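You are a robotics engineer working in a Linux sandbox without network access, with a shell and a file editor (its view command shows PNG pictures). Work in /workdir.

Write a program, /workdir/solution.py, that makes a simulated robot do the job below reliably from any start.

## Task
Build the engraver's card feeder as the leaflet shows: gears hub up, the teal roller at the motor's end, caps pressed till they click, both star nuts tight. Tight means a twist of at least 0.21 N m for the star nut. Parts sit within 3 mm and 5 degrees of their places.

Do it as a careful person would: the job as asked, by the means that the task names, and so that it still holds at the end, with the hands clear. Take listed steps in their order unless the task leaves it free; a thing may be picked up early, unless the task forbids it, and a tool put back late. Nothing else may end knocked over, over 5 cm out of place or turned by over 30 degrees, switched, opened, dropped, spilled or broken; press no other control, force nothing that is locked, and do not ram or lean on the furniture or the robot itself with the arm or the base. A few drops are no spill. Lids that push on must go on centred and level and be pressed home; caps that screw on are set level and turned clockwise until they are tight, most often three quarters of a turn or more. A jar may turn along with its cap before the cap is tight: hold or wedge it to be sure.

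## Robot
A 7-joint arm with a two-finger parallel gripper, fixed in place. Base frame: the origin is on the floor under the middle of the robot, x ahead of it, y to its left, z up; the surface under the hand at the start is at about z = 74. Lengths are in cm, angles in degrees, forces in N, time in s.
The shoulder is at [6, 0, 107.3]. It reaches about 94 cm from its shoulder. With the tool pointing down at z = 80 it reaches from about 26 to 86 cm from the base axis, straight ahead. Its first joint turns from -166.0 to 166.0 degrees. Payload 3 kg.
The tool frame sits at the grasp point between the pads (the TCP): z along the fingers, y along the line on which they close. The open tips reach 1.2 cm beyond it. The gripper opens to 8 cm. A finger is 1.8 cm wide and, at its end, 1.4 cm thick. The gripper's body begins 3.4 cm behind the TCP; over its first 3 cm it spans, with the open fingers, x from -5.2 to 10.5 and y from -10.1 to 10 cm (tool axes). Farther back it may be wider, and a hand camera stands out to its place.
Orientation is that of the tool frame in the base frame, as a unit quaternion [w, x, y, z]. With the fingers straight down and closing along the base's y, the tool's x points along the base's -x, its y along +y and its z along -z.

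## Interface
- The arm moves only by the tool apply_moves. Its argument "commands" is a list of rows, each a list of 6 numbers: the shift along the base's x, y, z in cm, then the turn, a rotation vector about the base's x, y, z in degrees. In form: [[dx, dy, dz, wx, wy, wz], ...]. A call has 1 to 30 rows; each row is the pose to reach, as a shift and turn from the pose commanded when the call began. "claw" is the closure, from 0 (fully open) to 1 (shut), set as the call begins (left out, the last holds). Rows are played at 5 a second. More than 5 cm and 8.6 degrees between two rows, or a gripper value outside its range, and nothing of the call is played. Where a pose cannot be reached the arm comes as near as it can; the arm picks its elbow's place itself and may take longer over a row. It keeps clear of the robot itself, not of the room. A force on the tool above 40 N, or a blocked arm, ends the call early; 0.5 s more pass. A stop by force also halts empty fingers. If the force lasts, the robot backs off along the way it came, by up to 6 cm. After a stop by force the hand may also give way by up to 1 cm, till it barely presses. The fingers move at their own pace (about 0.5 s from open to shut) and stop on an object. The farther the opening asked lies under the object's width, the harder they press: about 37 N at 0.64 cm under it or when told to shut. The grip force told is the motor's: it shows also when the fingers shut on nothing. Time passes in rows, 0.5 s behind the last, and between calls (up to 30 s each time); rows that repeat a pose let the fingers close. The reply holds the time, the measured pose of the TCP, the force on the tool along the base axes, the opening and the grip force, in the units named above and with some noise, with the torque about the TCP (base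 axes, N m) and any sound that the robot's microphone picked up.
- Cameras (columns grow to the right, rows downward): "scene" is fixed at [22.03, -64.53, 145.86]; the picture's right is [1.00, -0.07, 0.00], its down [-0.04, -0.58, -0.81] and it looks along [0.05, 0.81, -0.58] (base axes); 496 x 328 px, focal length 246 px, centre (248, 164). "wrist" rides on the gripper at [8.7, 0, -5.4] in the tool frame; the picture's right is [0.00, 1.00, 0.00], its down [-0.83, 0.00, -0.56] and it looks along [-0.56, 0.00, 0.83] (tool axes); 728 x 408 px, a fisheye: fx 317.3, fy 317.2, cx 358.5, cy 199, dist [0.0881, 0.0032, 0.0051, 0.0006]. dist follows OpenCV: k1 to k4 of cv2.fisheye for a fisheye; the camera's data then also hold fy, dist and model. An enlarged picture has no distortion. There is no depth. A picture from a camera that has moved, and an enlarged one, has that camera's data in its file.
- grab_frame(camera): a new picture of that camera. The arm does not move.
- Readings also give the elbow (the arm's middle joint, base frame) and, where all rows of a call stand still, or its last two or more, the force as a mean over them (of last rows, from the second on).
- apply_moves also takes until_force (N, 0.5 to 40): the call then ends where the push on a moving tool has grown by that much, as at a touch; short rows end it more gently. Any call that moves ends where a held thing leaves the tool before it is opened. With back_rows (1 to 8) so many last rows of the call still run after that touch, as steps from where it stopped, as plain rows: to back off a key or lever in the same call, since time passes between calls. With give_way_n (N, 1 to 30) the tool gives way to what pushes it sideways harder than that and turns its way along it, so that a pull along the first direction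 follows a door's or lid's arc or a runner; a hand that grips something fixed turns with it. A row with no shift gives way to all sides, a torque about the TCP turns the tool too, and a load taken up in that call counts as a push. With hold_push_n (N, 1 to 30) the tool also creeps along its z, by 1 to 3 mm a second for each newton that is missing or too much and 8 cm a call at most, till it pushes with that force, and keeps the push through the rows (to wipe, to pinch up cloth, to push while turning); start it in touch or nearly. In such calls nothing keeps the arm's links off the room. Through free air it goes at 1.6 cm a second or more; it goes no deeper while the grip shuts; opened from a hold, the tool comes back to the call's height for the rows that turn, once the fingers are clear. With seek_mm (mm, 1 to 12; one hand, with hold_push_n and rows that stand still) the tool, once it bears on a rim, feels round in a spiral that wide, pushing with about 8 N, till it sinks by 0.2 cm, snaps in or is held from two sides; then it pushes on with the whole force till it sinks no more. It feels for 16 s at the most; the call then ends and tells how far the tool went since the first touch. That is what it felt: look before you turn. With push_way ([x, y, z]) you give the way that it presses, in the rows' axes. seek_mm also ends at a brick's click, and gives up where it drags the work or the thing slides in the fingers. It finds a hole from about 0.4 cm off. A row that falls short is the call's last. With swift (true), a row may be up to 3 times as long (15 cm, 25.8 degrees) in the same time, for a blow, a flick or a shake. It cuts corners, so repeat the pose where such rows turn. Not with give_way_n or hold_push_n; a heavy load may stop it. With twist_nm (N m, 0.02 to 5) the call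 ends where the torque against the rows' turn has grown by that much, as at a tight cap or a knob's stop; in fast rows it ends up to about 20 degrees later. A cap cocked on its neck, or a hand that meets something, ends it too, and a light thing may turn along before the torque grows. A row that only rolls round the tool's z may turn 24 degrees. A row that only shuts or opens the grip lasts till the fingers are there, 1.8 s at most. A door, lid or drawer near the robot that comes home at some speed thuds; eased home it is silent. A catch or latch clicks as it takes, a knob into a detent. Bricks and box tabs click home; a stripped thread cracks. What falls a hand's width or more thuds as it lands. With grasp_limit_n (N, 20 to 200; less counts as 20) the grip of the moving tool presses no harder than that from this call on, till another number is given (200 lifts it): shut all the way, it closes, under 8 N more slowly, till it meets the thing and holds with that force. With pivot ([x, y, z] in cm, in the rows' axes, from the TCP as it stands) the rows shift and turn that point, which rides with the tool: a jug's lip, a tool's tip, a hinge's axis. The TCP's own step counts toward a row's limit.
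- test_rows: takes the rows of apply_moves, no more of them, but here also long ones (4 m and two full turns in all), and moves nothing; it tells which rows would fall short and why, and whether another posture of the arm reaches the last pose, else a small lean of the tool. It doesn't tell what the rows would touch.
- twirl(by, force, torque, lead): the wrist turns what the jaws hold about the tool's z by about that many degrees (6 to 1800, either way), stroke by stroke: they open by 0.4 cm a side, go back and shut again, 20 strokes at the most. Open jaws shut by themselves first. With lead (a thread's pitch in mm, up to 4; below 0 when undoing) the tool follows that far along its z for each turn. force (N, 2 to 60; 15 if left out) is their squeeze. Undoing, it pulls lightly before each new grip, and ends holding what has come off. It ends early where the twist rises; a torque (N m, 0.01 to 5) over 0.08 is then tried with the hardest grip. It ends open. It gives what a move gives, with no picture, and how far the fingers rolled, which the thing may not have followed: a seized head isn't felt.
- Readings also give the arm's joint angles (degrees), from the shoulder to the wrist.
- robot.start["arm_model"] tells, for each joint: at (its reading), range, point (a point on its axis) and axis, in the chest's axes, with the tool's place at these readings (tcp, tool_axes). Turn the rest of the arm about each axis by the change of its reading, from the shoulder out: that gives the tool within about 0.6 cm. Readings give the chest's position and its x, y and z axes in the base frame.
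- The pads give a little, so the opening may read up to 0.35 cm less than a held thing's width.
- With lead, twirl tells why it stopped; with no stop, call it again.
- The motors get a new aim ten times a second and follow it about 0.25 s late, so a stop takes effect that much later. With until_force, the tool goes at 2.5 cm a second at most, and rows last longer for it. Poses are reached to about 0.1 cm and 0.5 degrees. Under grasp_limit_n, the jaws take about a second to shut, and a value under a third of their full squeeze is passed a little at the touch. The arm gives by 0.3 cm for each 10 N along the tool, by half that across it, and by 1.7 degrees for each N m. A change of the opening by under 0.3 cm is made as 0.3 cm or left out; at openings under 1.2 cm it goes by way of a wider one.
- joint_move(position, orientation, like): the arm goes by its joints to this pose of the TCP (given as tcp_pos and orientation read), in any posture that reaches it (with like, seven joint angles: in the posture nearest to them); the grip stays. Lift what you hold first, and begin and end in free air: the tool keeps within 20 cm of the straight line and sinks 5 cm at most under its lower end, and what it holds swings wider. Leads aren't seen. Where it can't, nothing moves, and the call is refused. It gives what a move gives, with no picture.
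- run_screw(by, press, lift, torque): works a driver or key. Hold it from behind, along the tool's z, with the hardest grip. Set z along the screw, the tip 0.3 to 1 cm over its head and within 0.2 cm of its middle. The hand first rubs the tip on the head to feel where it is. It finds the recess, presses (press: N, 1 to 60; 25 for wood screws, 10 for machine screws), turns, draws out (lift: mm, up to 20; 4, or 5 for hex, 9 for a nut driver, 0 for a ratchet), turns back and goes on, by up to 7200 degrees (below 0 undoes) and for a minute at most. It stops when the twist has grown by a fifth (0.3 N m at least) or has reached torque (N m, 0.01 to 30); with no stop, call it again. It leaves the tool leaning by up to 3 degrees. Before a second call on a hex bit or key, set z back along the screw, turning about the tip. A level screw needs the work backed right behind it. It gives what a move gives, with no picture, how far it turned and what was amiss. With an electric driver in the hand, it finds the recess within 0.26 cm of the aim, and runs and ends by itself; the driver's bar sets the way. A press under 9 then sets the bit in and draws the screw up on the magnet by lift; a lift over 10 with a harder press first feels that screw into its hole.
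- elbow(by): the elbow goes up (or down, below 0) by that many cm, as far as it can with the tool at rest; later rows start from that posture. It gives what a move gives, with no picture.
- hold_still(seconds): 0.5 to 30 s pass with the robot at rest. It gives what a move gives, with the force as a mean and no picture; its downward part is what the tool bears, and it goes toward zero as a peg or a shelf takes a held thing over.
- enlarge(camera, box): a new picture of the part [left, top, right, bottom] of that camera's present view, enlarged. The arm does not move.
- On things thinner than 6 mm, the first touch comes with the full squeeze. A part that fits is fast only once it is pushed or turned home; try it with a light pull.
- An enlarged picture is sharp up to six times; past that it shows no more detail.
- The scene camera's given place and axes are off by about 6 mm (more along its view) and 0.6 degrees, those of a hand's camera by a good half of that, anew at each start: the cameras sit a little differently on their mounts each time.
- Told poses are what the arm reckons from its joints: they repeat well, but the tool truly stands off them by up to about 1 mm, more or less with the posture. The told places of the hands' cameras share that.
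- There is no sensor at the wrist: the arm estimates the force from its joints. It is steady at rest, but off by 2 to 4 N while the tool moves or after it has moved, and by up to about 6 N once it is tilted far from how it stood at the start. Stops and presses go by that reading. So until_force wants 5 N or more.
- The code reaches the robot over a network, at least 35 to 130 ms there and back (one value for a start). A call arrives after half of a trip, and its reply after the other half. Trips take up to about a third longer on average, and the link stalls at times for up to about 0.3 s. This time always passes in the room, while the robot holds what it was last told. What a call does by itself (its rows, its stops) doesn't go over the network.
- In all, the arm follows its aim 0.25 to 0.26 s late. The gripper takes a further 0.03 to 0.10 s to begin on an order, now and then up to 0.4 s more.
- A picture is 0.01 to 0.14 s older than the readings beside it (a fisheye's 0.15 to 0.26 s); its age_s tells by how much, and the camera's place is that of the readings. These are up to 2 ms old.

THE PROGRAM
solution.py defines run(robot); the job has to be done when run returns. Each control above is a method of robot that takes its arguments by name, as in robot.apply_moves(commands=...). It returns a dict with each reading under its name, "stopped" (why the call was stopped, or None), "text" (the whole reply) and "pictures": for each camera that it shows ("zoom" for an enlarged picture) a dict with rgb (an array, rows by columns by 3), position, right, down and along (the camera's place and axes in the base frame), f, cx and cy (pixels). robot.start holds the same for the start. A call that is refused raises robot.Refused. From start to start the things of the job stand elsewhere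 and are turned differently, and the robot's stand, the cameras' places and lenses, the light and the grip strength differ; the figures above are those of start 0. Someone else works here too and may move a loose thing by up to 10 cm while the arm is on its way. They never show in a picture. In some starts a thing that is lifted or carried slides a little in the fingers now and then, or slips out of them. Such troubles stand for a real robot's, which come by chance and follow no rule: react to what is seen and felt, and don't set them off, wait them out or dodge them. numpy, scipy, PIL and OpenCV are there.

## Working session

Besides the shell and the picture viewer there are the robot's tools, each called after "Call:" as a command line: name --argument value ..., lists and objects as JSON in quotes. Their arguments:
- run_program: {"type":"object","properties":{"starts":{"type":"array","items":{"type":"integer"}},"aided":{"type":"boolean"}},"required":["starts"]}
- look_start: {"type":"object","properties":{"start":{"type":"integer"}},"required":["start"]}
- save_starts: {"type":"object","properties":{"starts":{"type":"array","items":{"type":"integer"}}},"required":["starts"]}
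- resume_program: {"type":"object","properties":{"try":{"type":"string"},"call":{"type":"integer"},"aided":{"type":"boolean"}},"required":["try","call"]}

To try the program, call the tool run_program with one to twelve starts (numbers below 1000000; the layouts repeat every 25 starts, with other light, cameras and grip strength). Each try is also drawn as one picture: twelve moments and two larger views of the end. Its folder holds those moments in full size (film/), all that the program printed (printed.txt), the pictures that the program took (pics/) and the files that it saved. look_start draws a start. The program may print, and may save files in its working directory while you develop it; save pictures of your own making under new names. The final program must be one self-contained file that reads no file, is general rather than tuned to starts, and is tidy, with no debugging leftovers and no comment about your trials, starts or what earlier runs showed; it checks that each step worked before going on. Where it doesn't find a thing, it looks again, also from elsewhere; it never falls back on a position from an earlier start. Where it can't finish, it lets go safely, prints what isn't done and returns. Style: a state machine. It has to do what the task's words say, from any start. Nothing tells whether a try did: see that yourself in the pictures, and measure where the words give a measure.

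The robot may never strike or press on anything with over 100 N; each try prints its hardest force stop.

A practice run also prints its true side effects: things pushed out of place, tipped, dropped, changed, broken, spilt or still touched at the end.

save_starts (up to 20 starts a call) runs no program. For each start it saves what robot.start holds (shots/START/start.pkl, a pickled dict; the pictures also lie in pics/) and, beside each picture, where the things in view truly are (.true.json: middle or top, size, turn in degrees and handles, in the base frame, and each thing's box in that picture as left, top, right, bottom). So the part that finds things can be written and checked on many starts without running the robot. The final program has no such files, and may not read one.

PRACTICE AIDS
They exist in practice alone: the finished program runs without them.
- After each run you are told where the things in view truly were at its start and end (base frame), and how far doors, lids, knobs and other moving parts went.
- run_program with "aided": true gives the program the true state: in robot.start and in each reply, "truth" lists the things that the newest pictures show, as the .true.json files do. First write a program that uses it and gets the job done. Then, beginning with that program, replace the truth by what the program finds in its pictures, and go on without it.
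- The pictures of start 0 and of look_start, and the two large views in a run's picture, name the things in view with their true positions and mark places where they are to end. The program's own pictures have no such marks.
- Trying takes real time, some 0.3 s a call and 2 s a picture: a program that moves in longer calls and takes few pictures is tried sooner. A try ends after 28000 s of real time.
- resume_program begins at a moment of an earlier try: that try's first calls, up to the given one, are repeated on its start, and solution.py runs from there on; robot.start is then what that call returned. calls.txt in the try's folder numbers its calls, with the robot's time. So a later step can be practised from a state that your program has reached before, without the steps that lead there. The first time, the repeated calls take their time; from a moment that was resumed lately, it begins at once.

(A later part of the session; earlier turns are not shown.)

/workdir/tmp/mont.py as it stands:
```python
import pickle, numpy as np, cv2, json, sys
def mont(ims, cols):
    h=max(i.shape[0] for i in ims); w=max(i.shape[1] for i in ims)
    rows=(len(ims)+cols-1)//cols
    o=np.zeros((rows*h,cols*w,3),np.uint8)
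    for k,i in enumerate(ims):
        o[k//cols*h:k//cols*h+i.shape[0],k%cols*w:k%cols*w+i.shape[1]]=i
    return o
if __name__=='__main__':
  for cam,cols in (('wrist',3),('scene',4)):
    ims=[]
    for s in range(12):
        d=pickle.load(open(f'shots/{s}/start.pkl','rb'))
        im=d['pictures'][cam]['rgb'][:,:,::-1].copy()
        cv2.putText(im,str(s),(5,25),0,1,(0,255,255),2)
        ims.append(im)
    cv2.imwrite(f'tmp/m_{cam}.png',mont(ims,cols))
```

Call:
run_program --starts '[200,201,202,203,204,205,206,207,208,209,210,211]'

```text
start 200: the program ran to its end; ended at 1138 s after 576 calls; force stops 0; side effects: none; picture: runs/046_start200/film.png
truly, at the start (base frame, cm): feeder chassis middle [42.4, 33.8, 78.1], turned -138.0 degrees; feeder deck middle [31.2, 64.5, 75.7], turned -65.0 degrees; bearing bar middle [38.3, 67.7, 75.8], turned -65.0 degrees; drive gear middle [44.6, 52.1, 74.6], turned -22.0 degrees; drive roller middle [52.3, 18.3, 75.1], turned -48.0 degrees; cleaning roller middle [60.2, 31.0, 75.1], turned 82.0 degrees; drive gear middle [22.3, 43.0, 74.6], turned -126.0 degrees; drive roller middle [53.1, 11.5, 75.1], turned -105.0 degrees; pinch roller middle [67.6, 5.8, 75.1], turned -162.0 degrees; drive gear middle [26.6, 52.5, 74.6], turned -73.0 degrees; drive roller middle [58.8, 5.7, 75.1], turned -170.0 degrees; pinch roller middle [51.3, 26.0, 75.1], turned -92.0 degrees; idler gear middle [34.5, 49.6, 74.6], turned -56.0 degrees; spacer sleeve middle [63.6, 8.4, 75.2], turned -153.0 degrees; idler gear middle [13.0, 59.2, 74.6], turned -153.0 degrees; spacer sleeve middle [65.0, 25.9, 75.2], turned 89.0 degrees
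truly, at the end (base frame, cm): feeder chassis middle [42.4, 33.8, 78.1], turned -138.0 degrees; feeder deck middle [41.0, 35.2, 77.2], turned -138.0 degrees; bearing bar middle [41.9, 34.3, 80.3], turned -138.0 degrees; drive roller middle [46.1, 38.0, 78.6], turned -21.0 degrees; cleaning roller middle [44.3, 40.0, 78.6], turned 139.0 degrees; drive roller middle [41.9, 34.3, 78.6], turned -63.0 degrees; pinch roller middle [36.0, 32.4, 78.6], turned -70.0 degrees; drive roller middle [37.8, 30.5, 78.6], turned -128.0 degrees; pinch roller middle [40.2, 36.2, 78.6], turned -43.0 degrees; spacer sleeve middle [35.2, 28.2, 78.7], turned -93.0 degrees; shaft cap middle [44.3, 40.0, 80.5], turned 89.0 degrees; shaft cap middle [40.2, 36.2, 80.5], turned 7.0 degrees; shaft cap middle [36.0, 32.4, 80.5], turned 18.0 degrees; star nut middle [48.6, 40.3, 81.5], turned 2.0 degrees; star nut middle [35.2, 28.2, 81.5], turned -60.0 degrees; deck rest middle [33.8, 65.6, 74.7], turned -65.0 degrees
The card feeder is built.

start 201: the program ran to its end; ended at 1188 s after 585 calls; force stops 0; side effects: none; picture: runs/046_start201/film.png
truly, at the start (base frame, cm): feeder chassis middle [47.6, 40.1, 78.1], turned -155.0 degrees; feeder deck middle [33.0, 63.7, 75.7], turned -41.0 degrees; bearing bar middle [38.1, 69.5, 75.8], turned -41.0 degrees; drive gear middle [23.8, 40.7, 74.6], turned -58.0 degrees; drive roller middle [45.5, 18.3, 75.1], turned -111.0 degrees; drive gear middle [32.0, 47.1, 74.6], turned -17.0 degrees; drive roller middle [50.9, 23.2, 75.1], turned -42.0 degrees; pinch roller middle [64.1, 24.9, 75.1], turned 87.0 degrees; drive gear middle [24.2, 59.2, 74.6], turned -43.0 degrees; drive roller middle [71.1, 16.7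, 75.1], turned -117.0 degrees; pinch roller middle [60.2, 28.1, 75.1], turned 136.0 degrees; idler gear middle [20.8, 45.3, 74.6], turned -90.0 degrees; spacer sleeve middle [63.4, 36.6, 75.2], turned -118.0 degrees; idler gear middle [9.6, 54.6, 74.6], turned 42.0 degrees; spacer sleeve middle [66.4, 40.0, 75.2], turned 27.0 degrees; shaft cap middle [65.5, 30.9, 74.7], turned 161.0 degrees
truly, at the end (base frame, cm): feeder chassis middle [47.5, 40.0, 78.1], turned -155.0 degrees; feeder deck middle [46.7, 41.8, 77.2], turned -155.0 degrees; bearing bar middle [47.2, 40.7, 80.3], turned -155.0 degrees; drive roller middle [47.2, 40.6, 78.6], turned 160.0 degrees; cleaning roller middle [51.2, 45.4, 78.6], turned -17.0 degrees; drive roller middle [52.3, 43.0, 78.6], turned 4.0 degrees; pinch roller middle [41.0, 40.6, 78.6], turned 137.0 degrees; drive roller middle [42.1, 38.2, 78.6], turned -102.0 degrees; pinch roller middle [46.1, 43.0, 78.6], turned -173.0 degrees; spacer sleeve middle [39.1, 36.9, 78.7], turned 32.0 degrees; shaft cap middle [51.2, 45.4, 80.5], turned 172.0 degrees; shaft cap middle [46.1, 43.0, 80.5], turned -171.0 degrees; shaft cap middle [41.0, 40.6, 80.5], turned 128.0 degrees; star nut middle [55.3, 44.5, 81.5], turned -61.0 degrees; star nut middle [39.1, 36.8, 81.5], turned 67.0 degrees; deck rest middle [34.8, 65.8, 74.7], turned -41.0 degrees
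The card feeder is built.

start 202: the program ran to its end; ended at 1169 s after 579 calls; force stops 0; side effects: none; picture: runs/046_start202/film.png
truly, at the start (base frame, cm): feeder chassis middle [50.0, 26.4, 78.1], turned 16.0 degrees; feeder deck middle [44.2, 51.5, 75.7], turned -53.0 degrees; bearing bar middle [50.5, 56.2, 75.8], turned -53.0 degrees; drive gear middle [33.8, 33.8, 74.6], turned 54.0 degrees; drive roller middle [60.1, -1.0, 75.1], turned -147.0 degrees; cleaning roller middle [64.0, 2.1, 75.1], turned -105.0 degrees; drive gear middle [40.9, 38.3, 74.6], turned -45.0 degrees; drive roller middle [76.4, 13.7, 75.1], turned -103.0 degrees; pinch roller middle [79.1, -6.3, 75.1], turned 51.0 degrees; drive gear middle [36.5, 63.4, 74.6], turned 153.0 degrees; drive roller middle [62.0, -8.3, 75.1], turned -165.0 degrees; pinch roller middle [54.6, 13.1, 75.1], turned -77.0 degrees; idler gear middle [25.4, 37.9, 74.6], turned 124.0 degrees; spacer sleeve middle [67.6, -6.2, 75.2], turned -116.0 degrees; idler gear middle [26.0, 47.6, 74.6], turned 118.0 degrees; spacer sleeve middle [69.4, -18.5, 75.2], turned 61.0 degrees
truly, at the end (base frame, cm): feeder chassis middle [49.9, 26.4, 78.1], turned 17.0 degrees; feeder deck middle [50.4, 24.5, 77.2], turned 17.0 degrees; bearing bar middle [50.1, 25.7, 80.3], turned -163.0 degrees; drive gear middle [50.1, 25.7, 76.0], turned 35.0 degrees; drive roller middle [44.7, 24.1, 78.6], turned -41.0 degrees; cleaning roller middle [45.5, 21.6, 78.6], turned -48.0 degrees; drive gear middle [44.7, 24.1, 76.0], turned 12.0 degrees; drive roller middle [50.1, 25.7, 78.6], turned -83.0 degrees; pinch roller middle [56.2, 24.8, 78.6], turned 123.0 degrees; drive gear middle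 [55.4, 27.3, 76.0], turned 119.0 degrees; drive roller middle [55.4, 27.3, 78.6], turned -129.0 degrees; pinch roller middle [50.8, 23.2, 78.6], turned -21.0 degrees; spacer sleeve middle [58.7, 28.3, 78.7], turned 83.0 degrees; shaft cap middle [45.5, 21.6, 80.5], turned 114.0 degrees; shaft cap middle [50.8, 23.2, 80.5], turned 138.0 degrees; shaft cap middle [56.2, 24.8, 80.5], turned -147.0 degrees
The card feeder is built.

start 203: the program ran to its end; ended at 1145 s after 548 calls; force stops 0; side effects: none; picture: runs/046_start203/film.png
truly, at the start (base frame, cm): feeder chassis middle [48.4, 39.1, 78.1], turned 168.0 degrees; feeder deck middle [33.2, 65.2, 75.7], turned -41.0 degrees; bearing bar middle [38.4, 71.1, 75.8], turned -41.0 degrees; drive gear middle [32.9, 50.7, 74.6], turned -29.0 degrees; drive roller middle [42.9, 15.6, 75.1], turned 150.0 degrees; cleaning roller middle [69.1, 23.0, 75.1], turned -74.0 degrees; drive gear middle [26.2, 47.1, 74.6], turned -43.0 degrees; drive roller middle [62.6, 13.0, 75.1], turned -137.0 degrees; pinch roller middle [56.9, 7.5, 75.1], turned -128.0 degrees; drive gear middle [15.0, 63.3, 74.6], turned 8.0 degrees; drive roller middle [64.7, 5.5, 75.1], turned -39.0 degrees; pinch roller middle [57.7, 24.5, 75.1], turned -49.0 degrees; idler gear middle [28.3, 55.4, 74.6], turned 61.0 degrees; spacer sleeve middle [30.8, 35.5, 75.2], turned 53.0 degrees; idler gear middle [20.1, 45.1, 74.6], turned 178.0 degrees; spacer sleeve middle [71.2, 8.0, 75.2], turned 176.0 degrees
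truly, at the end (base frame, cm): feeder chassis middle [48.4, 39.0, 78.1], turned 168.0 degrees; feeder deck middle [48.8, 40.9, 77.2], turned 168.0 degrees; bearing bar middle [48.4, 39.7, 80.3], turned -12.0 degrees; drive roller middle [54.0, 38.5, 78.6], turned -151.0 degrees; cleaning roller middle [54.5, 41.1, 78.6], turned -51.0 degrees; drive gear middle [48.5, 39.8, 76.0], turned -58.0 degrees; drive roller middle [48.5, 39.7, 78.6], turned -105.0 degrees; pinch roller middle [43.6, 43.4, 78.6], turned -94.0 degrees; drive gear middle [43.1, 40.9, 76.0], turned 6.0 degrees; drive roller middle [43.0, 40.9, 78.6], turned 39.0 degrees; pinch roller middle [49.1, 42.2, 78.6], turned -30.0 degrees; idler gear middle [45.8, 40.3, 76.0], turned -133.0 degrees; spacer sleeve middle [39.7, 41.6, 78.7], turned -92.0 degrees; shaft cap middle [54.5, 41.1, 80.5], turned 36.0 degrees; shaft cap middle [43.6, 43.4, 80.5], turned -164.0 degrees; shaft cap middle [49.1, 42.3, 80.5], turned -96.0 degrees
The card feeder is built.

start 204: the program ran to its end; ended at 1118 s after 533 calls; force stops 0; side effects: none; picture: runs/046_start204/film.png
truly, at the start (base frame, cm): feeder chassis middle [45.2, 42.8, 78.1], turned 31.0 degrees; feeder deck middle [37.3, 66.3, 75.7], turned -55.0 degrees; bearing bar middle [43.7, 70.8, 75.8], turned -55.0 degrees; drive gear middle [35.1, 49.6, 74.6], turned -64.0 degrees; drive roller middle [46.3, 27.2, 75.1], turned 27.0 degrees; cleaning roller middle [62.3, 31.6, 75.1], turned -119.0 degrees; drive gear middle [24.1, 57.9, 74.6], turned 115.0 degrees; drive roller middle [47.9, 12.6, 75.1], turned 179.0 degrees; pinch roller middle [65.4, 9.1, 75.1], turned -65.0 degrees; drive gear middle [27.6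, 80.8, 74.6], turned 95.0 degrees; drive roller middle [58.2, 8.3, 75.1], turned -158.0 degrees; pinch roller middle [52.6, 28.7, 75.1], turned -68.0 degrees; idler gear middle [30.9, 56.2, 74.6], turned -1.0 degrees; spacer sleeve middle [54.8, 32.6, 75.2], turned 76.0 degrees; idler gear middle [21.3, 69.6, 74.6], turned -33.0 degrees; spacer sleeve middle [72.6, 26.3, 75.2], turned -127.0 degrees
truly, at the end (base frame, cm): feeder chassis middle [45.0, 42.8, 78.1], turned 31.0 degrees; feeder deck middle [46.0, 41.1, 77.2], turned 31.0 degrees; bearing bar middle [45.4, 42.3, 80.3], turned 31.0 degrees; drive gear middle [40.6, 39.3, 76.0], turned 17.0 degrees; drive roller middle [40.6, 39.3, 78.6], turned 108.0 degrees; cleaning roller middle [41.9, 37.1, 78.6], turned -107.0 degrees; drive roller middle [45.4, 42.2, 78.6], turned -154.0 degrees; pinch roller middle [51.5, 42.9, 78.6], turned 1.0 degrees; drive gear middle [50.2, 45.1, 76.0], turned 87.0 degrees; drive roller middle [50.1, 45.1, 78.6], turned -126.0 degrees; pinch roller middle [46.7, 40.0, 78.6], turned -16.0 degrees; spacer sleeve middle [53.0, 46.9, 78.7], turned -131.0 degrees; shaft cap middle [46.7, 40.0, 80.5], turned -56.0 degrees; shaft cap middle [41.9, 37.1, 80.5], turned -142.0 degrees; shaft cap middle [51.5, 42.9, 80.5], turned 141.0 degrees; star nut middle [37.7, 37.5, 81.5], turned -51.0 degrees
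The card feeder is built.

start 205: the program ran to its end; ended at 1154 s after 550 calls; force stops 0; side effects: none; picture: runs/046_start205/film.png
truly, at the start (base frame, cm): feeder chassis middle [46.9, 34.0, 78.1], turned -144.0 degrees; feeder deck middle [32.3, 64.6, 75.7], turned -42.0 degrees; bearing bar middle [37.5, 70.4, 75.8], turned -42.0 degrees; drive gear middle [33.1, 44.7, 74.6], turned 1.0 degrees; drive roller middle [62.2, 21.2, 75.1], turned -156.0 degrees; cleaning roller middle [65.3, 34.1, 75.1], turned 129.0 degrees; drive gear middle [29.6, 37.5, 74.6], turned 142.0 degrees; drive roller middle [61.1, 5.9, 75.1], turned 86.0 degrees; pinch roller middle [69.6, 8.1, 75.1], turned -73.0 degrees; drive gear middle [28.4, 57.3, 74.6], turned -42.0 degrees; drive roller middle [78.1, 11.7, 75.1], turned -35.0 degrees; pinch roller middle [57.7, 26.8, 75.1], turned -116.0 degrees; idler gear middle [23.6, 59.2, 74.6], turned -81.0 degrees; spacer sleeve middle [77.8, 28.5, 75.2], turned -133.0 degrees; idler gear middle [19.3, 62.6, 74.6], turned 144.0 degrees; spacer sleeve middle [60.2, 31.0, 75.2], turned 28.0 degrees
truly, at the end (base frame, cm): feeder chassis middle [46.7, 33.9, 78.1], turned -144.0 degrees; feeder deck middle [45.6, 35.5, 77.2], turned -144.0 degrees; bearing bar middle [46.3, 34.5, 80.3], turned -144.0 degrees; drive roller middle [50.9, 37.8, 78.6], turned -131.0 degrees; cleaning roller middle [49.3, 39.9, 78.6], turned 172.0 degrees; drive roller middle [46.4, 34.5, 78.6], turned 122.0 degrees; pinch roller middle [40.3, 33.3, 78.6], turned -2.0 degrees; drive roller middle [41.8, 31.2, 78.6], turned 1.0 degrees; pinch roller middle [44.8, 36.5, 78.6], turned -69.0 degrees; spacer sleeve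 middle [39.1, 29.2, 78.7], turned 175.0 degrees; shaft cap middle [49.3, 39.9, 80.5], turned -47.0 degrees; shaft cap middle [44.8, 36.6, 80.5], turned -136.0 degrees; shaft cap middle [40.2, 33.3, 80.5], turned -91.0 degrees; star nut middle [53.6, 39.8, 81.5], turned -60.0 degrees; star nut middle [39.0, 29.2, 81.5], turned 118.0 degrees; deck rest middle [34.2, 66.7, 74.7], turned -42.0 degrees
The card feeder is built.

start 206: the program ran to its end; ended at 1116 s after 551 calls; force stops 0; side effects: none; picture: runs/046_start206/film.png
truly, at the start (base frame, cm): feeder chassis middle [36.4, 33.9, 78.1], turned 179.0 degrees; feeder deck middle [25.8, 63.7, 75.7], turned -41.0 degrees; bearing bar middle [30.9, 69.6, 75.8], turned -41.0 degrees; drive gear middle [24.0, 44.2, 74.6], turned -142.0 degrees; drive roller middle [58.6, 18.5, 75.1], turned 74.0 degrees; cleaning roller middle [64.0, 28.0, 75.1], turned 19.0 degrees; drive gear middle [21.5, 55.7, 74.6], turned -42.0 degrees; drive roller middle [58.1, 29.1, 75.1], turned -34.0 degrees; pinch roller middle [66.6, 35.5, 75.1], turned 40.0 degrees; drive gear middle [12.5, 73.0, 74.6], turned -67.0 degrees; drive roller middle [49.8, 21.3, 75.1], turned -86.0 degrees; pinch roller middle [53.8, 24.7, 75.1], turned -38.0 degrees; idler gear middle [15.2, 44.5, 74.6], turned 117.0 degrees; spacer sleeve middle [56.1, 42.5, 75.2], turned -161.0 degrees; idler gear middle [14.8, 59.0, 74.6], turned -17.0 degrees; spacer sleeve middle [73.3, 14.0, 75.2], turned -5.0 degrees
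truly, at the end (base frame, cm): feeder chassis middle [36.5, 33.8, 78.1], turned 178.0 degrees; feeder deck middle [36.5, 35.8, 77.2], turned 178.0 degrees; bearing bar middle [36.5, 34.5, 80.3], turned -2.0 degrees; drive roller middle [30.9, 34.7, 78.6], turned 143.0 degrees; cleaning roller middle [42.2, 36.9, 78.6], turned 38.0 degrees; drive gear middle [36.6, 34.5, 76.0], turned -39.0 degrees; drive roller middle [36.5, 34.5, 78.6], turned -15.0 degrees; pinch roller middle [31.0, 37.3, 78.6], turned 63.0 degrees; drive gear middle [30.9, 34.7, 76.0], turned -58.0 degrees; drive roller middle [42.1, 34.3, 78.6], turned -28.0 degrees; pinch roller middle [36.6, 37.1, 78.6], turned -19.0 degrees; idler gear middle [33.7, 34.6, 76.0], turned -143.0 degrees; spacer sleeve middle [27.5, 34.8, 78.7], turned 82.0 degrees; shaft cap middle [42.2, 37.0, 80.5], turned 42.0 degrees; shaft cap middle [36.6, 37.1, 80.5], turned 110.0 degrees; shaft cap middle [31.0, 37.3, 80.5], turned 57.0 degrees
The card feeder is built.

start 207: the program ran to its end; ended at 1123 s after 547 calls; force stops 0; side effects: none; picture: runs/046_start207/film.png
truly, at the start (base frame, cm): feeder chassis middle [53.8, 26.2, 78.1], turned 50.0 degrees; feeder deck middle [41.3, 51.2, 75.7], turned -59.0 degrees; bearing bar middle [47.9, 55.3, 75.8], turned -59.0 degrees; drive gear middle [47.9, 38.8, 74.6], turned 164.0 degrees; drive roller middle [43.3, 13.8, 75.1], turned -145.0 degrees; cleaning roller middle [60.7, 4.8, 75.1], turned -67.0 degrees; drive gear middle [31.0, 31.1, 74.6], turned -134.0 degrees; drive roller middle [43.3, 5.0, 75.1], turned -91.0 degrees; pinch roller middle [63.3, -3.5, 75.1], turned -26.0 degrees; drive gear middle [21.3, 57.6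, 74.6], turned -5.0 degrees; drive roller middle [55.4, -0.4, 75.1], turned 77.0 degrees; pinch roller middle [59.1, 11.8, 75.1], turned -180.0 degrees; idler gear middle [37.6, 33.5, 74.6], turned 160.0 degrees; spacer sleeve middle [49.2, 6.8, 75.2], turned -31.0 degrees; idler gear middle [19.1, 43.9, 74.6], turned -122.0 degrees; spacer sleeve middle [36.4, 17.7, 75.2], turned 42.0 degrees
truly, at the end (base frame, cm): feeder chassis middle [53.7, 26.2, 78.1], turned 50.0 degrees; feeder deck middle [55.2, 25.0, 77.2], turned 50.0 degrees; bearing bar middle [54.2, 25.7, 80.3], turned -131.0 degrees; drive gear middle [50.6, 21.5, 76.0], turned 73.0 degrees; drive roller middle [50.6, 21.5, 78.6], turned 155.0 degrees; cleaning roller middle [52.6, 19.8, 78.6], turned 22.0 degrees; drive gear middle [54.2, 25.7, 76.0], turned -125.0 degrees; drive roller middle [54.2, 25.8, 78.6], turned -42.0 degrees; pinch roller middle [59.8, 28.4, 78.6], turned 68.0 degrees; drive gear middle [57.8, 30.0, 76.0], turned -26.0 degrees; drive roller middle [57.8, 30.0, 78.6], turned 137.0 degrees; pinch roller middle [56.2, 24.1, 78.6], turned -111.0 degrees; spacer sleeve middle [60.0, 32.6, 78.7], turned -10.0 degrees; spacer sleeve middle [48.4, 18.9, 78.7], turned 40.0 degrees; shaft cap middle [52.6, 19.8, 80.5], turned 163.0 degrees; shaft cap middle [59.8, 28.3, 80.5], turned -99.0 degrees
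The card feeder is built.

start 208: the program ran to its end; ended at 1149 s after 558 calls; force stops 0; side effects: none; picture: runs/046_start208/film.png
truly, at the start (base frame, cm): feeder chassis middle [46.7, 53.3, 78.1], turned -132.0 degrees; feeder deck middle [28.2, 73.8, 75.7], turned -41.0 degrees; bearing bar middle [33.4, 79.6, 75.8], turned -41.0 degrees; drive gear middle [43.7, 67.2, 74.6], turned -98.0 degrees; drive roller middle [45.8, 31.1, 75.1], turned 120.0 degrees; cleaning roller middle [62.9, 31.8, 75.1], turned 130.0 degrees; drive gear middle [27.1, 46.4, 74.6], turned 122.0 degrees; drive roller middle [65.7, 25.6, 75.1], turned -48.0 degrees; pinch roller middle [73.2, 36.7, 75.1], turned -31.0 degrees; drive gear middle [22.5, 56.5, 74.6], turned -144.0 degrees; drive roller middle [60.4, 27.6, 75.1], turned -134.0 degrees; pinch roller middle [54.3, 45.8, 75.1], turned 157.0 degrees; idler gear middle [29.6, 60.5, 74.6], turned 72.0 degrees; spacer sleeve middle [32.2, 42.3, 75.2], turned -48.0 degrees; idler gear middle [13.0, 56.0, 74.6], turned -86.0 degrees; spacer sleeve middle [57.3, 49.5, 75.2], turned 42.0 degrees
truly, at the end (base frame, cm): feeder chassis middle [46.6, 53.3, 78.1], turned -132.0 degrees; feeder deck middle [45.2, 54.6, 77.2], turned -132.0 degrees; bearing bar middle [46.1, 53.8, 80.3], turned -132.0 degrees; drive roller middle [49.9, 57.9, 78.6], turned 133.0 degrees; cleaning roller middle [48.0, 59.6, 78.6], turned -167.0 degrees; drive roller middle [42.4, 49.6, 78.6], turned -8.0 degrees; pinch roller middle [40.5, 51.4, 78.6], turned 22.0 degrees; drive roller middle [46.1, 53.8, 78.6], turned -62.0 degrees; pinch roller middle [44.2, 55.5, 78.6], turned 162.0 degrees; spacer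 sleeve middle [40.1, 47.1, 78.7], turned -66.0 degrees; shaft cap middle [47.9, 59.7, 80.5], turned 157.0 degrees; shaft cap middle [44.2, 55.5, 80.5], turned -25.0 degrees; shaft cap middle [40.4, 51.4, 80.5], turned 161.0 degrees; star nut middle [52.1, 60.5, 81.5], turned -108.0 degrees; star nut middle [40.1, 47.1, 81.5], turned 130.0 degrees; leaflet middle [67.1, 67.9, 87.3], turned -34.0 degrees
The card feeder is built.

start 209: the program ran to its end; ended at 1085 s after 537 calls; force stops 0; side effects: none; picture: runs/046_start209/film.png
truly, at the start (base frame, cm): feeder chassis middle [62.1, 4.4, 78.1], turned -178.0 degrees; feeder deck middle [56.3, 42.8, 75.7], turned -87.0 degrees; bearing bar middle [64.0, 43.3, 75.8], turned -87.0 degrees; drive gear middle [56.3, 15.4, 74.6], turned 91.0 degrees; drive roller middle [39.8, 4.0, 75.1], turned -162.0 degrees; cleaning roller middle [66.2, -5.5, 75.1], turned -177.0 degrees; drive gear middle [44.9, 20.8, 74.6], turned 160.0 degrees; drive roller middle [48.0, -6.3, 75.1], turned -35.0 degrees; pinch roller middle [42.4, -10.6, 75.1], turned 153.0 degrees; drive gear middle [46.9, 37.4, 74.6], turned -132.0 degrees; drive roller middle [49.8, -13.1, 75.1], turned -20.0 degrees; pinch roller middle [44.8, -0.2, 75.1], turned -91.0 degrees; idler gear middle [38.7, 24.4, 74.6], turned 13.0 degrees; spacer sleeve middle [52.2, -23.6, 75.2], turned 157.0 degrees; idler gear middle [36.9, 31.4, 74.6], turned 123.0 degrees; spacer sleeve middle [43.6, 11.6, 75.2], turned -141.0 degrees
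truly, at the end (base frame, cm): feeder chassis middle [62.1, 4.5, 78.1], turned -178.0 degrees; feeder deck middle [62.0, 6.5, 77.2], turned -178.0 degrees; bearing bar middle [62.0, 5.1, 80.3], turned -178.0 degrees; drive roller middle [56.5, 5.0, 78.6], turned -169.0 degrees; cleaning roller middle [67.6, 7.9, 78.6], turned 153.0 degrees; drive roller middle [67.7, 5.3, 78.6], turned -27.0 degrees; pinch roller middle [56.3, 7.5, 78.6], turned -133.0 degrees; drive roller middle [62.0, 5.1, 78.6], turned 11.0 degrees; pinch roller middle [62.0, 7.8, 78.6], turned -41.0 degrees; spacer sleeve middle [53.0, 4.8, 78.7], turned 165.0 degrees; shaft cap middle [61.9, 7.8, 80.5], turned 96.0 degrees; shaft cap middle [67.5, 7.9, 80.5], turned -41.0 degrees; shaft cap middle [56.3, 7.6, 80.5], turned 73.0 degrees; star nut middle [53.0, 4.9, 81.5], turned 84.0 degrees; star nut middle [71.0, 5.5, 81.5], turned -95.0 degrees; leaflet middle [84.8, 14.0, 87.3], turned -81.0 degrees
The card feeder is built.

start 210: the program ran to its end; ended at 1066 s after 543 calls; force stops 0; side effects: none; picture: runs/046_start210/film.png
truly, at the start (base frame, cm): feeder chassis middle [43.3, 41.8, 78.1], turned 92.0 degrees; feeder deck middle [30.2, 65.2, 75.7], turned -42.0 degrees; bearing bar middle [35.4, 71.1, 75.8], turned -42.0 degrees; drive gear middle [30.7, 52.2, 74.6], turned 0.0 degrees; drive roller middle [61.8, 27.0, 75.1], turned -83.0 degrees; cleaning roller middle [65.0, 41.3, 75.1], turned -25.0 degrees; drive gear middle [22.9, 55.1, 74.6], turned -2.0 degrees; drive roller middle [67.3, 21.9, 75.1], turned 129.0 degrees; drive gear middle [16.3, 71.2, 74.6], turned 172.0 degrees; drive roller middle [57.2, 17.7, 75.1], turned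 -60.0 degrees; pinch roller middle [63.3, 34.7, 75.1], turned 71.0 degrees; idler gear middle [26.3, 43.4, 74.6], turned -128.0 degrees; spacer sleeve middle [49.5, 63.0, 75.2], turned -137.0 degrees; idler gear middle [16.9, 57.5, 74.6], turned 165.0 degrees; spacer sleeve middle [76.8, 27.1, 75.2], turned -74.0 degrees; shaft cap middle [60.0, 52.3, 74.7], turned -60.0 degrees
truly, at the end (base frame, cm): feeder chassis middle [43.3, 41.8, 78.1], turned 91.0 degrees; feeder deck middle [45.2, 41.9, 77.2], turned 91.0 degrees; bearing bar middle [43.9, 41.8, 80.3], turned -88.0 degrees; drive gear middle [44.1, 36.3, 76.0], turned -59.0 degrees; drive roller middle [44.1, 36.2, 78.6], turned -113.0 degrees; cleaning roller middle [46.7, 36.3, 78.6], turned -89.0 degrees; drive gear middle [43.9, 41.8, 76.0], turned -71.0 degrees; drive roller middle [43.8, 47.4, 78.6], turned 110.0 degrees; pinch roller middle [46.4, 47.5, 78.6], turned 131.0 degrees; drive gear middle [43.8, 47.4, 76.0], turned 93.0 degrees; drive roller middle [43.9, 41.8, 78.6], turned -79.0 degrees; pinch roller middle [46.5, 41.9, 78.6], turned 3.0 degrees; spacer sleeve middle [44.2, 32.8, 78.7], turned -123.0 degrees; spacer sleeve middle [43.7, 50.9, 78.7], turned -43.0 degrees; shaft cap middle [46.6, 41.9, 80.5], turned -94.0 degrees; shaft cap middle [46.7, 36.3, 80.5], turned -149.0 degrees
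The card feeder is built.

start 211: the program ran to its end; ended at 1123 s after 543 calls; force stops 0; side effects: none; picture: runs/046_start211/film.png
truly, at the start (base frame, cm): feeder chassis middle [43.6, 30.3, 78.1], turned -133.0 degrees; feeder deck middle [40.0, 57.0, 75.7], turned -64.0 degrees; bearing bar middle [47.0, 60.4, 75.8], turned -64.0 degrees; drive gear middle [35.7, 46.0, 74.6], turned -77.0 degrees; drive roller middle [46.5, 14.4, 75.1], turned 73.0 degrees; cleaning roller middle [55.0, 17.9, 75.1], turned -53.0 degrees; drive gear middle [29.7, 53.8, 74.6], turned -36.0 degrees; drive roller middle [50.2, 7.8, 75.1], turned -91.0 degrees; pinch roller middle [56.6, -4.9, 75.1], turned -17.0 degrees; drive gear middle [21.7, 63.0, 74.6], turned -19.0 degrees; drive roller middle [55.7, 1.9, 75.1], turned -36.0 degrees; pinch roller middle [56.5, 11.4, 75.1], turned -107.0 degrees; idler gear middle [24.8, 37.5, 74.6], turned 37.0 degrees; spacer sleeve middle [52.4, 21.9, 75.2], turned 122.0 degrees; idler gear middle [26.9, 42.9, 74.6], turned -103.0 degrees; spacer sleeve middle [65.2, 26.2, 75.2], turned -98.0 degrees
truly, at the end (base frame, cm): feeder chassis middle [43.5, 30.3, 78.1], turned -133.0 degrees; feeder deck middle [42.0, 31.6, 77.2], turned -133.0 degrees; bearing bar middle [43.0, 30.8, 80.3], turned -133.0 degrees; drive roller middle [46.8, 34.9, 78.6], turned 105.0 degrees; cleaning roller middle [44.9, 36.7, 78.6], turned 19.0 degrees; drive roller middle [43.0, 30.8, 78.6], turned -44.0 degrees; pinch roller middle [37.3, 28.5, 78.6], turned 84.0 degrees; drive roller middle [39.2, 26.7, 78.6], turned 21.0 degrees; pinch roller middle [41.1, 32.6, 78.6], turned -39.0 degrees; spacer sleeve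 middle [36.8, 24.3, 78.7], turned -87.0 degrees; shaft cap middle [44.9, 36.7, 80.5], turned 121.0 degrees; shaft cap middle [41.1, 32.6, 80.5], turned 149.0 degrees; shaft cap middle [37.2, 28.5, 80.5], turned -132.0 degrees; star nut middle [49.1, 37.4, 81.5], turned -120.0 degrees; star nut middle [36.8, 24.2, 81.5], turned -8.0 degrees; deck rest middle [42.5, 58.2, 74.7], turned -64.0 degrees
The card feeder is built.
```

```bash
cd /workdir; md5sum solution.py; ls runs/046_start200 runs/046_start200/film; ls runs/046_start200/pics | wc -l; head -c 900 runs/046_start200/calls.txt; echo; grep -c "left the tool" runs/046_*/calls.txt; cat runs/046_*/printed.txt | sort | uniq -c
```

```text
bfd664e75130a450cf36f313af0267e1  solution.py
runs/046_start200:
calls.txt
film
film.png
pics
printed.txt
solution.py

runs/046_start200/film:
00_0s.png
01_37s.png
02_93s.png
03_136s.png
04_193s.png
05_245s.png
06_339s.png
07_425s.png
08_585s.png
09_856s.png
10_980s.png
11_1138s.png
232
1 0.9 s apply_moves
2 4.3 s apply_moves
3 5.3 s hold_still
4 5.4 s enlarge
5 5.5 s enlarge
6 7.2 s apply_moves
7 8.3 s hold_still
8 8.3 s enlarge
9 8.4 s enlarge
10 10.8 s apply_moves
11 11.8 s hold_still
12 11.9 s enlarge
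13 11.9 s enlarge
14 13.5 s apply_moves
15 14.6 s hold_still
16 14.6 s enlarge
17 14.7 s enlarge
18 16.4 s apply_moves
19 17.4 s hold_still
20 17.5 s enlarge
21 17.5 s enlarge
22 19.9 s joint_move
23 21.6 s apply_moves
24 22.6 s hold_still
25 22.6 s enlarge
26 22.7 s enlarge
27 30.9 s apply_moves
28 31.9 s hold_still
29 32.0 s enlarge
30 35.6 s apply_moves
31 36.6 s hold_still
32 36.7 s enlarge
33 38.6 s apply_moves
34 40.9 s joint_move
35 43.3 s apply_moves
36 44.3 s hold_still
37 44.4 s enlarge
38 47.5 s apply_moves
39 48.5 s hold_still
40 48.6 s enlarge
41 51.9 s apply_moves
42 53.0 s hold_still
43 53.0 s enlarge
44 85.9 s apply_moves
45 87.0 s hold_still
46 87.0 s 
runs/046_start200/calls.txt:0
runs/046_start201/calls.txt:0
runs/046_start202/calls.txt:0
runs/046_start203/calls.txt:0
runs/046_start204/calls.txt:0
runs/046_start205/calls.txt:0
runs/046_start206/calls.txt:0
runs/046_start207/calls.txt:0
runs/046_start208/calls.txt:0
runs/046_start209/calls.txt:0
runs/046_start210/calls.txt:0
runs/046_start211/calls.txt:0
     12 The card feeder is built.
```

View /workdir/runs/046_start200/film.png

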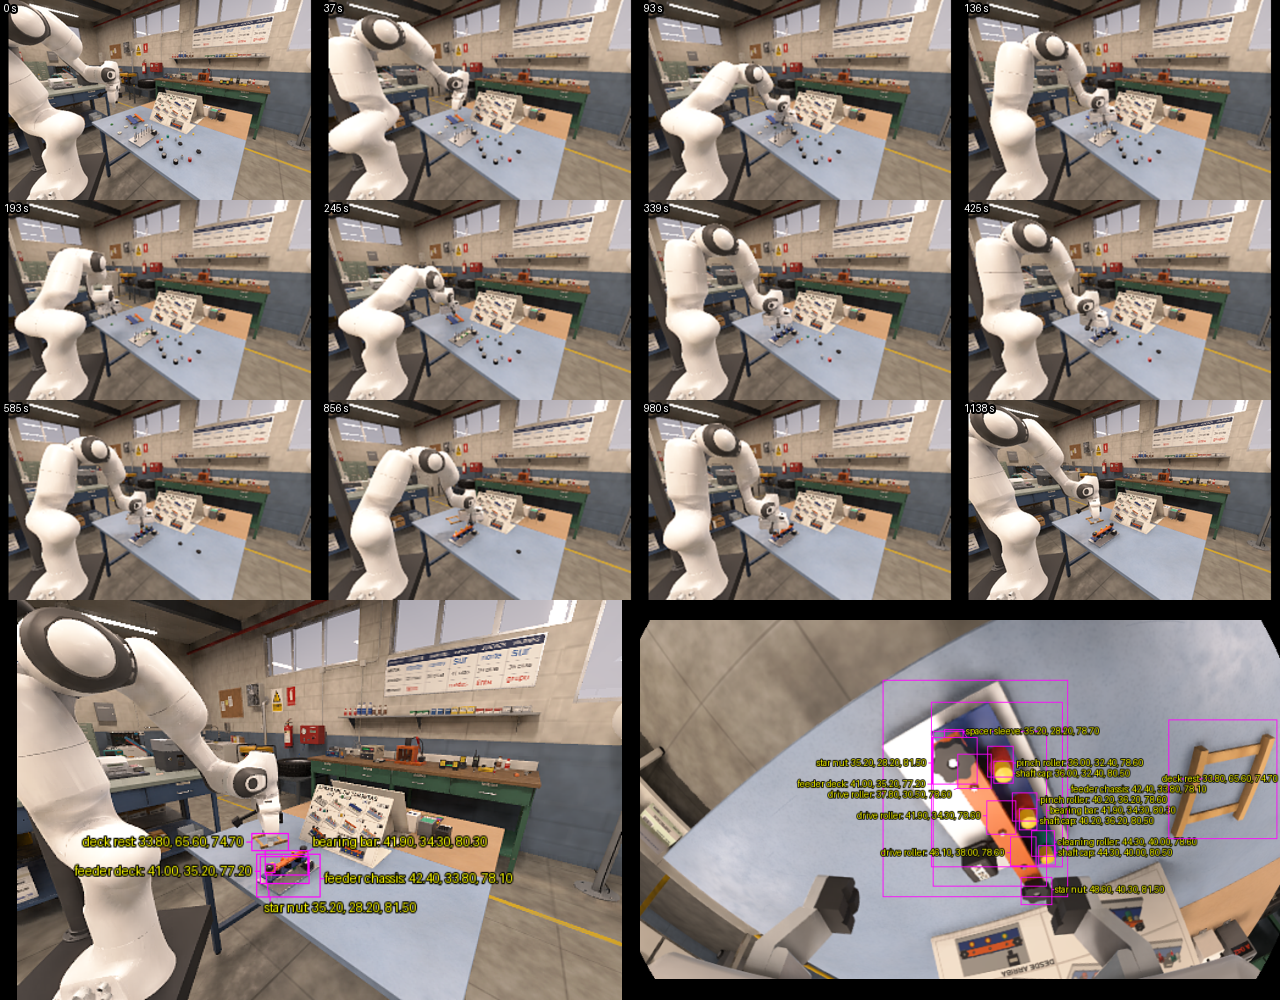

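```bash
cd /workdir && ls runs/046_start200/pics | head -6; cat runs/046_start200/pics/$(ls runs/046_start200/pics | grep json | sed -n 30p); echo; cat tmp/m1.py; sed -n 1,200p tmp/off.py; awk '{print $4}' runs/046_start200/calls.txt | sort | uniq -c; awk 'NF>4' runs/046_*/calls.txt | head
```

```text
000_scene.json
000_scene.png
000_wrist.json
000_wrist.png
005_zoom.json
005_zoom.png
{"position": [38.05, 21.86, 89.63], "right": [-0.9993, -0.036, 0.0016], "down": [-0.0288, 0.8255, 0.5638], "along": [-0.0215, 0.5633, -0.8259], "f": 2091.7, "cx": 367.1, "cy": -379.5, "age_s": 0.181}
import sys,glob,cv2,numpy as np
ims=[]
for a in sys.argv[2:]:
    run,n=a.split(':'); f=sorted(glob.glob(f"/workdir/runs/{run}/ov_{int(n):03d}_*.jpg"),key=lambda f:"small" not in f) or [sorted(glob.glob(f'/workdir/runs/{run}/pics/*zoom*.png'))[int(n)-1]]
    ims.append(cv2.resize(cv2.imread(f[-1]),(int(sys.argv[1]),)*2,interpolation=cv2.INTER_AREA))
c=min(len(ims),max(2,1500//int(sys.argv[1])))
while len(ims)%c: ims.append(ims[0]*0)
cv2.imwrite('/workdir/tmp/a.png',np.vstack([np.hstack(ims[i:i+c]) for i in range(0,len(ims),c)]))
import sys,json,glob,pickle,time; sys.path.insert(0,'/workdir'); sys.path.insert(0,'/workdir/tmp')
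open('/workdir/tmp/clean.py','w').write('\n\n\n'.join(open(f).read().strip('\n') for f in sorted(glob.glob('/workdir/src/?_*.py')))+'\n')
from clean import *
import clean as S
from mont import mont
def pics(run):
    out=[]
    for f in sorted(glob.glob(f'/workdir/runs/{run}/pics/*zoom*.png')):
        out.append(f)
    return out
def pic(run,n):
    f=pics(run)[n-1]; d=json.load(open(f[:-4]+'.json')); d['rgb']=cv2.imread(f)[:,:,::-1].copy(); return d
def snap(run,i=0):
    return pickle.load(open(sorted(glob.glob(f'/workdir/runs/{run}/snap_*.pkl'))[i],'rb'))
def snaps(run):
    f=open(f'/workdir/runs/{run}/snaps.pkl','rb'); ds=[]
    try:
        while True: ds.append(pickle.load(f))
    except EOFError: return ds
SH={s.name:s for s in (*SMALL_PARTS,*PLATES,CHASSIS,REST,LEAFLET)}
def un(t): return None if t is None else Thing(SH[t[0]],t[1],t[2])
def bench_of(d):
    b=Bench(); b.chassis=un(d['chassis']); b.leaflet=un(d['leaflet']); b.rest=un(d['rest']); b.loose=[un(t) for t in d['loose']]; b.fitted=leaflet_jobs()[:d['done']]; b.bare=d['bare']; b.outline=d.get('outline'); b.table=d['table']; return b
def surv(name):
    P=pickle.load(open(f'/workdir/surv/{name}.pkl','rb'))
    return [View(dict(p,rgb=cv2.imdecode(p['rgb'],1))) for p in P]
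def truth(s):
    out=[]
    for f in glob.glob(f'/workdir/shots/{s if s<65 else s%25}/pics/*.true.json'):
        for t in json.load(open(f))['things']:
            if not any(o['name']==t['name'] and np.allclose(o['centre'],t['centre'],atol=.3) for o in out): out.append(t)
    return out
NM={'drive gear':DRIVE_GEAR,'pinch roller':RED_ROLLER,'bearing bar':BAR,'shaft cap':CAP,'drive roller':DRIVE_ROLLER,'idler gear':IDLER_GEAR,'feeder chassis':CHASSIS,'spacer sleeve':SLEEVE,'cleaning roller':TEAL_ROLLER,'feeder deck':DECK,'star nut':STAR_NUT}
def true_things(s):
    out=[]
    for k in range(s%25,65,25):
        for t in truth(k):
            if t['name'] in NM:
                th=Thing(NM[t['name']],upright((*t['centre'][:2],t['foot_top_z'][0]),t['yaw']))
                if not any(apart(o.pose,th.pose)<.5 for o in out): out.append(th)
    return out
def start_view(s):
    p=pickle.load(open(f'/workdir/shots/{s}/start.pkl','rb'))['pictures']['wrist']
    K=np.array([[p['f'],0,p['cx']],[0,p['fy'],p['cy']],[0,0,1.]]); N=np.array([[340,0,320],[0,340,205],[0,0,1.]])
    im=cv2.fisheye.undistortImage(np.ascontiguousarray(p['rgb']),K,np.array(p['dist']),Knew=N,new_size=(640,300))
    return View(dict(p,rgb=im,f=340.,cx=320.,cy=205.))
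def overlay(v,things,size=300,crop=None):
    im=v.rgb[:,:,::-1].copy()
    for t in things:
        m=replace(t.shape,creases=t.shape.creases+t.shape.teeth)
        for q in v.pixels(mapped(t.pose,v.edges(m,t.pose)[0])): cv2.circle(im,(int(q[0]*16),int(q[1]*16)),12,(0,0,255),-1,cv2.LINE_AA,4)
        a,b=v.pixels(mapped(t.pose,[(0,0,t.shape.height/2),(0,0,t.shape.height+1.5)])); cv2.line(im,tuple(map(int,a)),tuple(map(int,b)),(255,0,0),1)
    if crop is not None:
        c=v.pixels(crop[0]); r=crop[1]*v.scale(crop[0]); im=cv2.getRectSubPix(im,(int(2*r),int(2*r)),(float(c[0]),float(c[1])))
    im=cv2.resize(im,(size,size),interpolation=cv2.INTER_AREA); cv2.putText(im,' '.join(f'{t.score:.2f}/{lean_of(t.pose):.0f}' for t in things),(3,14),0,.5,(0,255,255),1); return im
def sheet(ims,c):
    while len(ims)%c: ims.append(ims[0]*0)
    cv2.imwrite('/workdir/tmp/a.png',np.vstack([np.hstack(ims[i:i+c]) for i in range(0,len(ims),c)]))
def view_of(run,n):
    d=[d for d in snaps(run) if d['n']<n][-1]; b=bench_of(d); b.table=d['table']; b.outline=d['outline']
    v=View(pic(run,n),d['err']); v.screens=[Thing(fingers(8.0),v.told@inverse(d['mount']))]+b.fixtures()+b.on_chassis(); return v,b,d
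def recal(run):
    """bench + mount error of a clean run, from its pictures"""
    import os
    f=f'/workdir/runs/{run}/recal.pkl'
    if not os.path.exists(f):
        V=[View(pic(run,n)) for n in range(1,13)]
        ch,table=find_chassis(V[::2]); vs=[View(pic(run,n)) for n in range(14,18)]
        fits=[fit_flat(v,CHASSIS,ch.pose,(1,1,.5,.5,.5,5)) for v in vs]
        err,chp=solve_mount_error(*zip(*[(v,f) for v,f in zip(vs,fits) if f.score>.7]))
        for v in V: v.pose=v.told@err
        outline,bare=map_table(V,table)
        lf=fit_leaflet(View(pic(run,13),err),spot_leaflet(V[::2],table,place_of(chp)).pose)
        pickle.dump((err,chp,table,outline,bare,lf.pose),open(f,'wb'))
    err,chp,table,outline,bare,lf=pickle.load(open(f,'rb'))
    b=Bench(); b.chassis=Thing(CHASSIS,chp); b.table=table; b.outline=outline; b.bare=bare; b.leaflet=Thing(LEAFLET,lf)
    return b,err
    363 apply_moves
    114 enlarge
     88 hold_still
      3 joint_move
      8 twirl
```

```bash
cd /workdir && sed -n '/^class Arm/,/^class Hold/p' src/c_arm.py | head -190
```

```text
class Arm:
    """The robot's controls, in terms of tool poses."""

    def __init__(self, robot):
        self.robot = robot
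        self.sounds = []
        self.note(robot.start)
        self.aim = self.tool                    # the commanded pose, from which rows are counted
        self.lens = robot.start["pictures"]["wrist"]
        self.mount = inverse(self.tool) @ camera_pose(self.lens)
        self.mount_error = np.eye(4)

    def note(self, reply):
        if reply.get("heard"):
            self.sounds.append(reply["heard"])
        w, x, y, z = reply["orientation"]
        self.tool = pose(reply["tcp_pos"], Rotation.from_quat([x, y, z, w]).as_rotvec(degrees=True))
        self.opening = reply["width"]
        self.reply = reply
        self.steady = False

    def follow(self, path, **options):
        """Plays the poses as rows. Tells whether the tool got to the last one."""
        for first in range(0, len(path), 22):
            chunk = path[first:first + 22]
            self.note(self.robot.apply_moves(commands=[step_to(self.aim, p).tolist() for p in chunk], **options))
            left = step_to(self.tool, chunk[-1])
            if self.reply["stopped"] or np.linalg.norm(left[:3]) > 1.5 or np.linalg.norm(left[3:]) > 3:
                self.aim = self.tool
                return False
            under_load = np.linalg.norm(self.reply["contact_force"]) > 5
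            trust = 0.0 if under_load else 0.4 if np.linalg.norm(left[:3]) < 0.35 else 1.0
            self.aim = stepped(chunk[-1], -trust * left)
        return True

    def move(self, target, step=3.0, **options):
        return self.follow(in_steps([self.aim, target], step), **options)

    def lower(self, target, step):
        """Goes gently down to the target, and jiggles where something catches. Tells whether it got there."""
        for attempt in range(3):
            if attempt:
                level = raised(target, self.tool[2, 3] - target[2, 3] - 0.2)
                self.follow([shifted(level, offset) for offset in JIGGLE], until_force=18)
            if self.move(target, step, until_force=8) or self.tool[2, 3] - target[2, 3] < 0.2:
                return True
        return False

    def jaws(self, opening, **options):
        self.follow([self.aim], claw=float(np.clip(1 - opening / FULL_OPENING, 0, 1)), **options)

    def empty(self):
        """Whether the jaws have shut on nothing."""
        return self.opening < 0.4

    def screw_down(self, depth, lead):
        """Runs the nut between the jaws so far down its thread, or till the twist rises, and leaves them open."""
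        start, per_degree = place_of(self.aim), lead / 3600
        turned, needed = 0.0, depth / per_degree + 360
        while turned < needed - 30:
            self.note(self.robot.twirl(by=float(min(needed - turned, 720)), force=20, torque=0.2, lead=lead))
            self.aim = self.tool
            if self.reply["stopped"]:
                break
            turned += max(self.reply.get("fingers rolled", 0), 90)
            on_axis = start - (0, 0, min(depth, turned * per_degree))
            self.move(shifted(self.aim, on_axis - place_of(self.aim)), 0.3, until_force=10)

    def unwind(self):
        """Turns the last joint away from its limits."""
        angle = self.reply["joint angles"][-1]
        self.move(self.aim @ pose(turn=(0, 0, np.clip(angle, -150, 60) - angle)))

    def elbow_swing(self):
        return abs(self.reply["joint angles"][2])

    def straighten(self):
        """Brings the elbow back over the line from the shoulder to the hand. The hand needs free air around it.

        Where the joints find no way to do this on the spot, the hand goes farther out for it.
        """
        here, orientation = place_of(self.tool), self.reply["orientation"]
        _, lean, _, bend, *_ = self.reply["joint angles"]
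        like = np.array([azimuth_of(here), lean, 0, bend, 0, 180 - lean - bend, -twist_of(self.tool)])
        for place in [here] + [polar(radius, azimuth_of(here), here[2] + 3) for radius in (58, 68, 45)]:
            with suppress(self.robot.Refused):
                self.note(self.robot.joint_move(position=place.tolist(), orientation=orientation, like=like.tolist()))
                self.aim = self.tool
                return

    def aimed(self, point, distance, heading, pitch=0.0):
        """The tool pose that puts the point in the middle of the camera's view, at this distance."""
        tool = hand((0, 0, 0), heading, pitch)
        return shifted(tool, point - mapped(tool @ self.mount, (0, 0, distance)))

    def look(self, points, screens=()):
        """An enlarged picture that just takes in the points."""
        if not self.steady:
            self.note(self.robot.hold_still(seconds=0.5))
            self.steady = True
        local = mapped(inverse(self.tool @ self.mount), points)
        flat = np.clip(local[:, :2] / np.maximum(local[:, 2:], 1.0), (-0.8, -0.75), (0.8, 0.75))
        middle, half = (flat.min(0) + flat.max(0)) / 2, max(0.55 * np.ptp(flat, axis=0).max(), 0.17)
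        lens = self.lens
        matrix = np.array([[lens["f"], 0, lens["cx"]], [0, lens["fy"], lens["cy"]], [0, 0, 1]], float)
        ends = np.array([[middle - (half, 0), middle + (half, 0)]])
        ends = cv2.fisheye.distortPoints(ends, matrix, np.array(lens["dist"], float))[0]
        row = np.clip(ends[:, 1].mean(), 10, lens["rgb"].shape[0] - 11)
        reply = self.robot.enlarge(camera="wrist", box=[int(ends[0, 0]), int(row - 8), int(ends[1, 0]), int(row + 8)])
        own = Thing(fingers(round(self.opening, 1)), self.tool)
        return View(reply["pictures"]["zoom"], self.mount_error, [own, *screens])


# ---------------------------------------------------------------- what is on the bench, and ways past it

@dataclass(eq=False)
class Hold:
```

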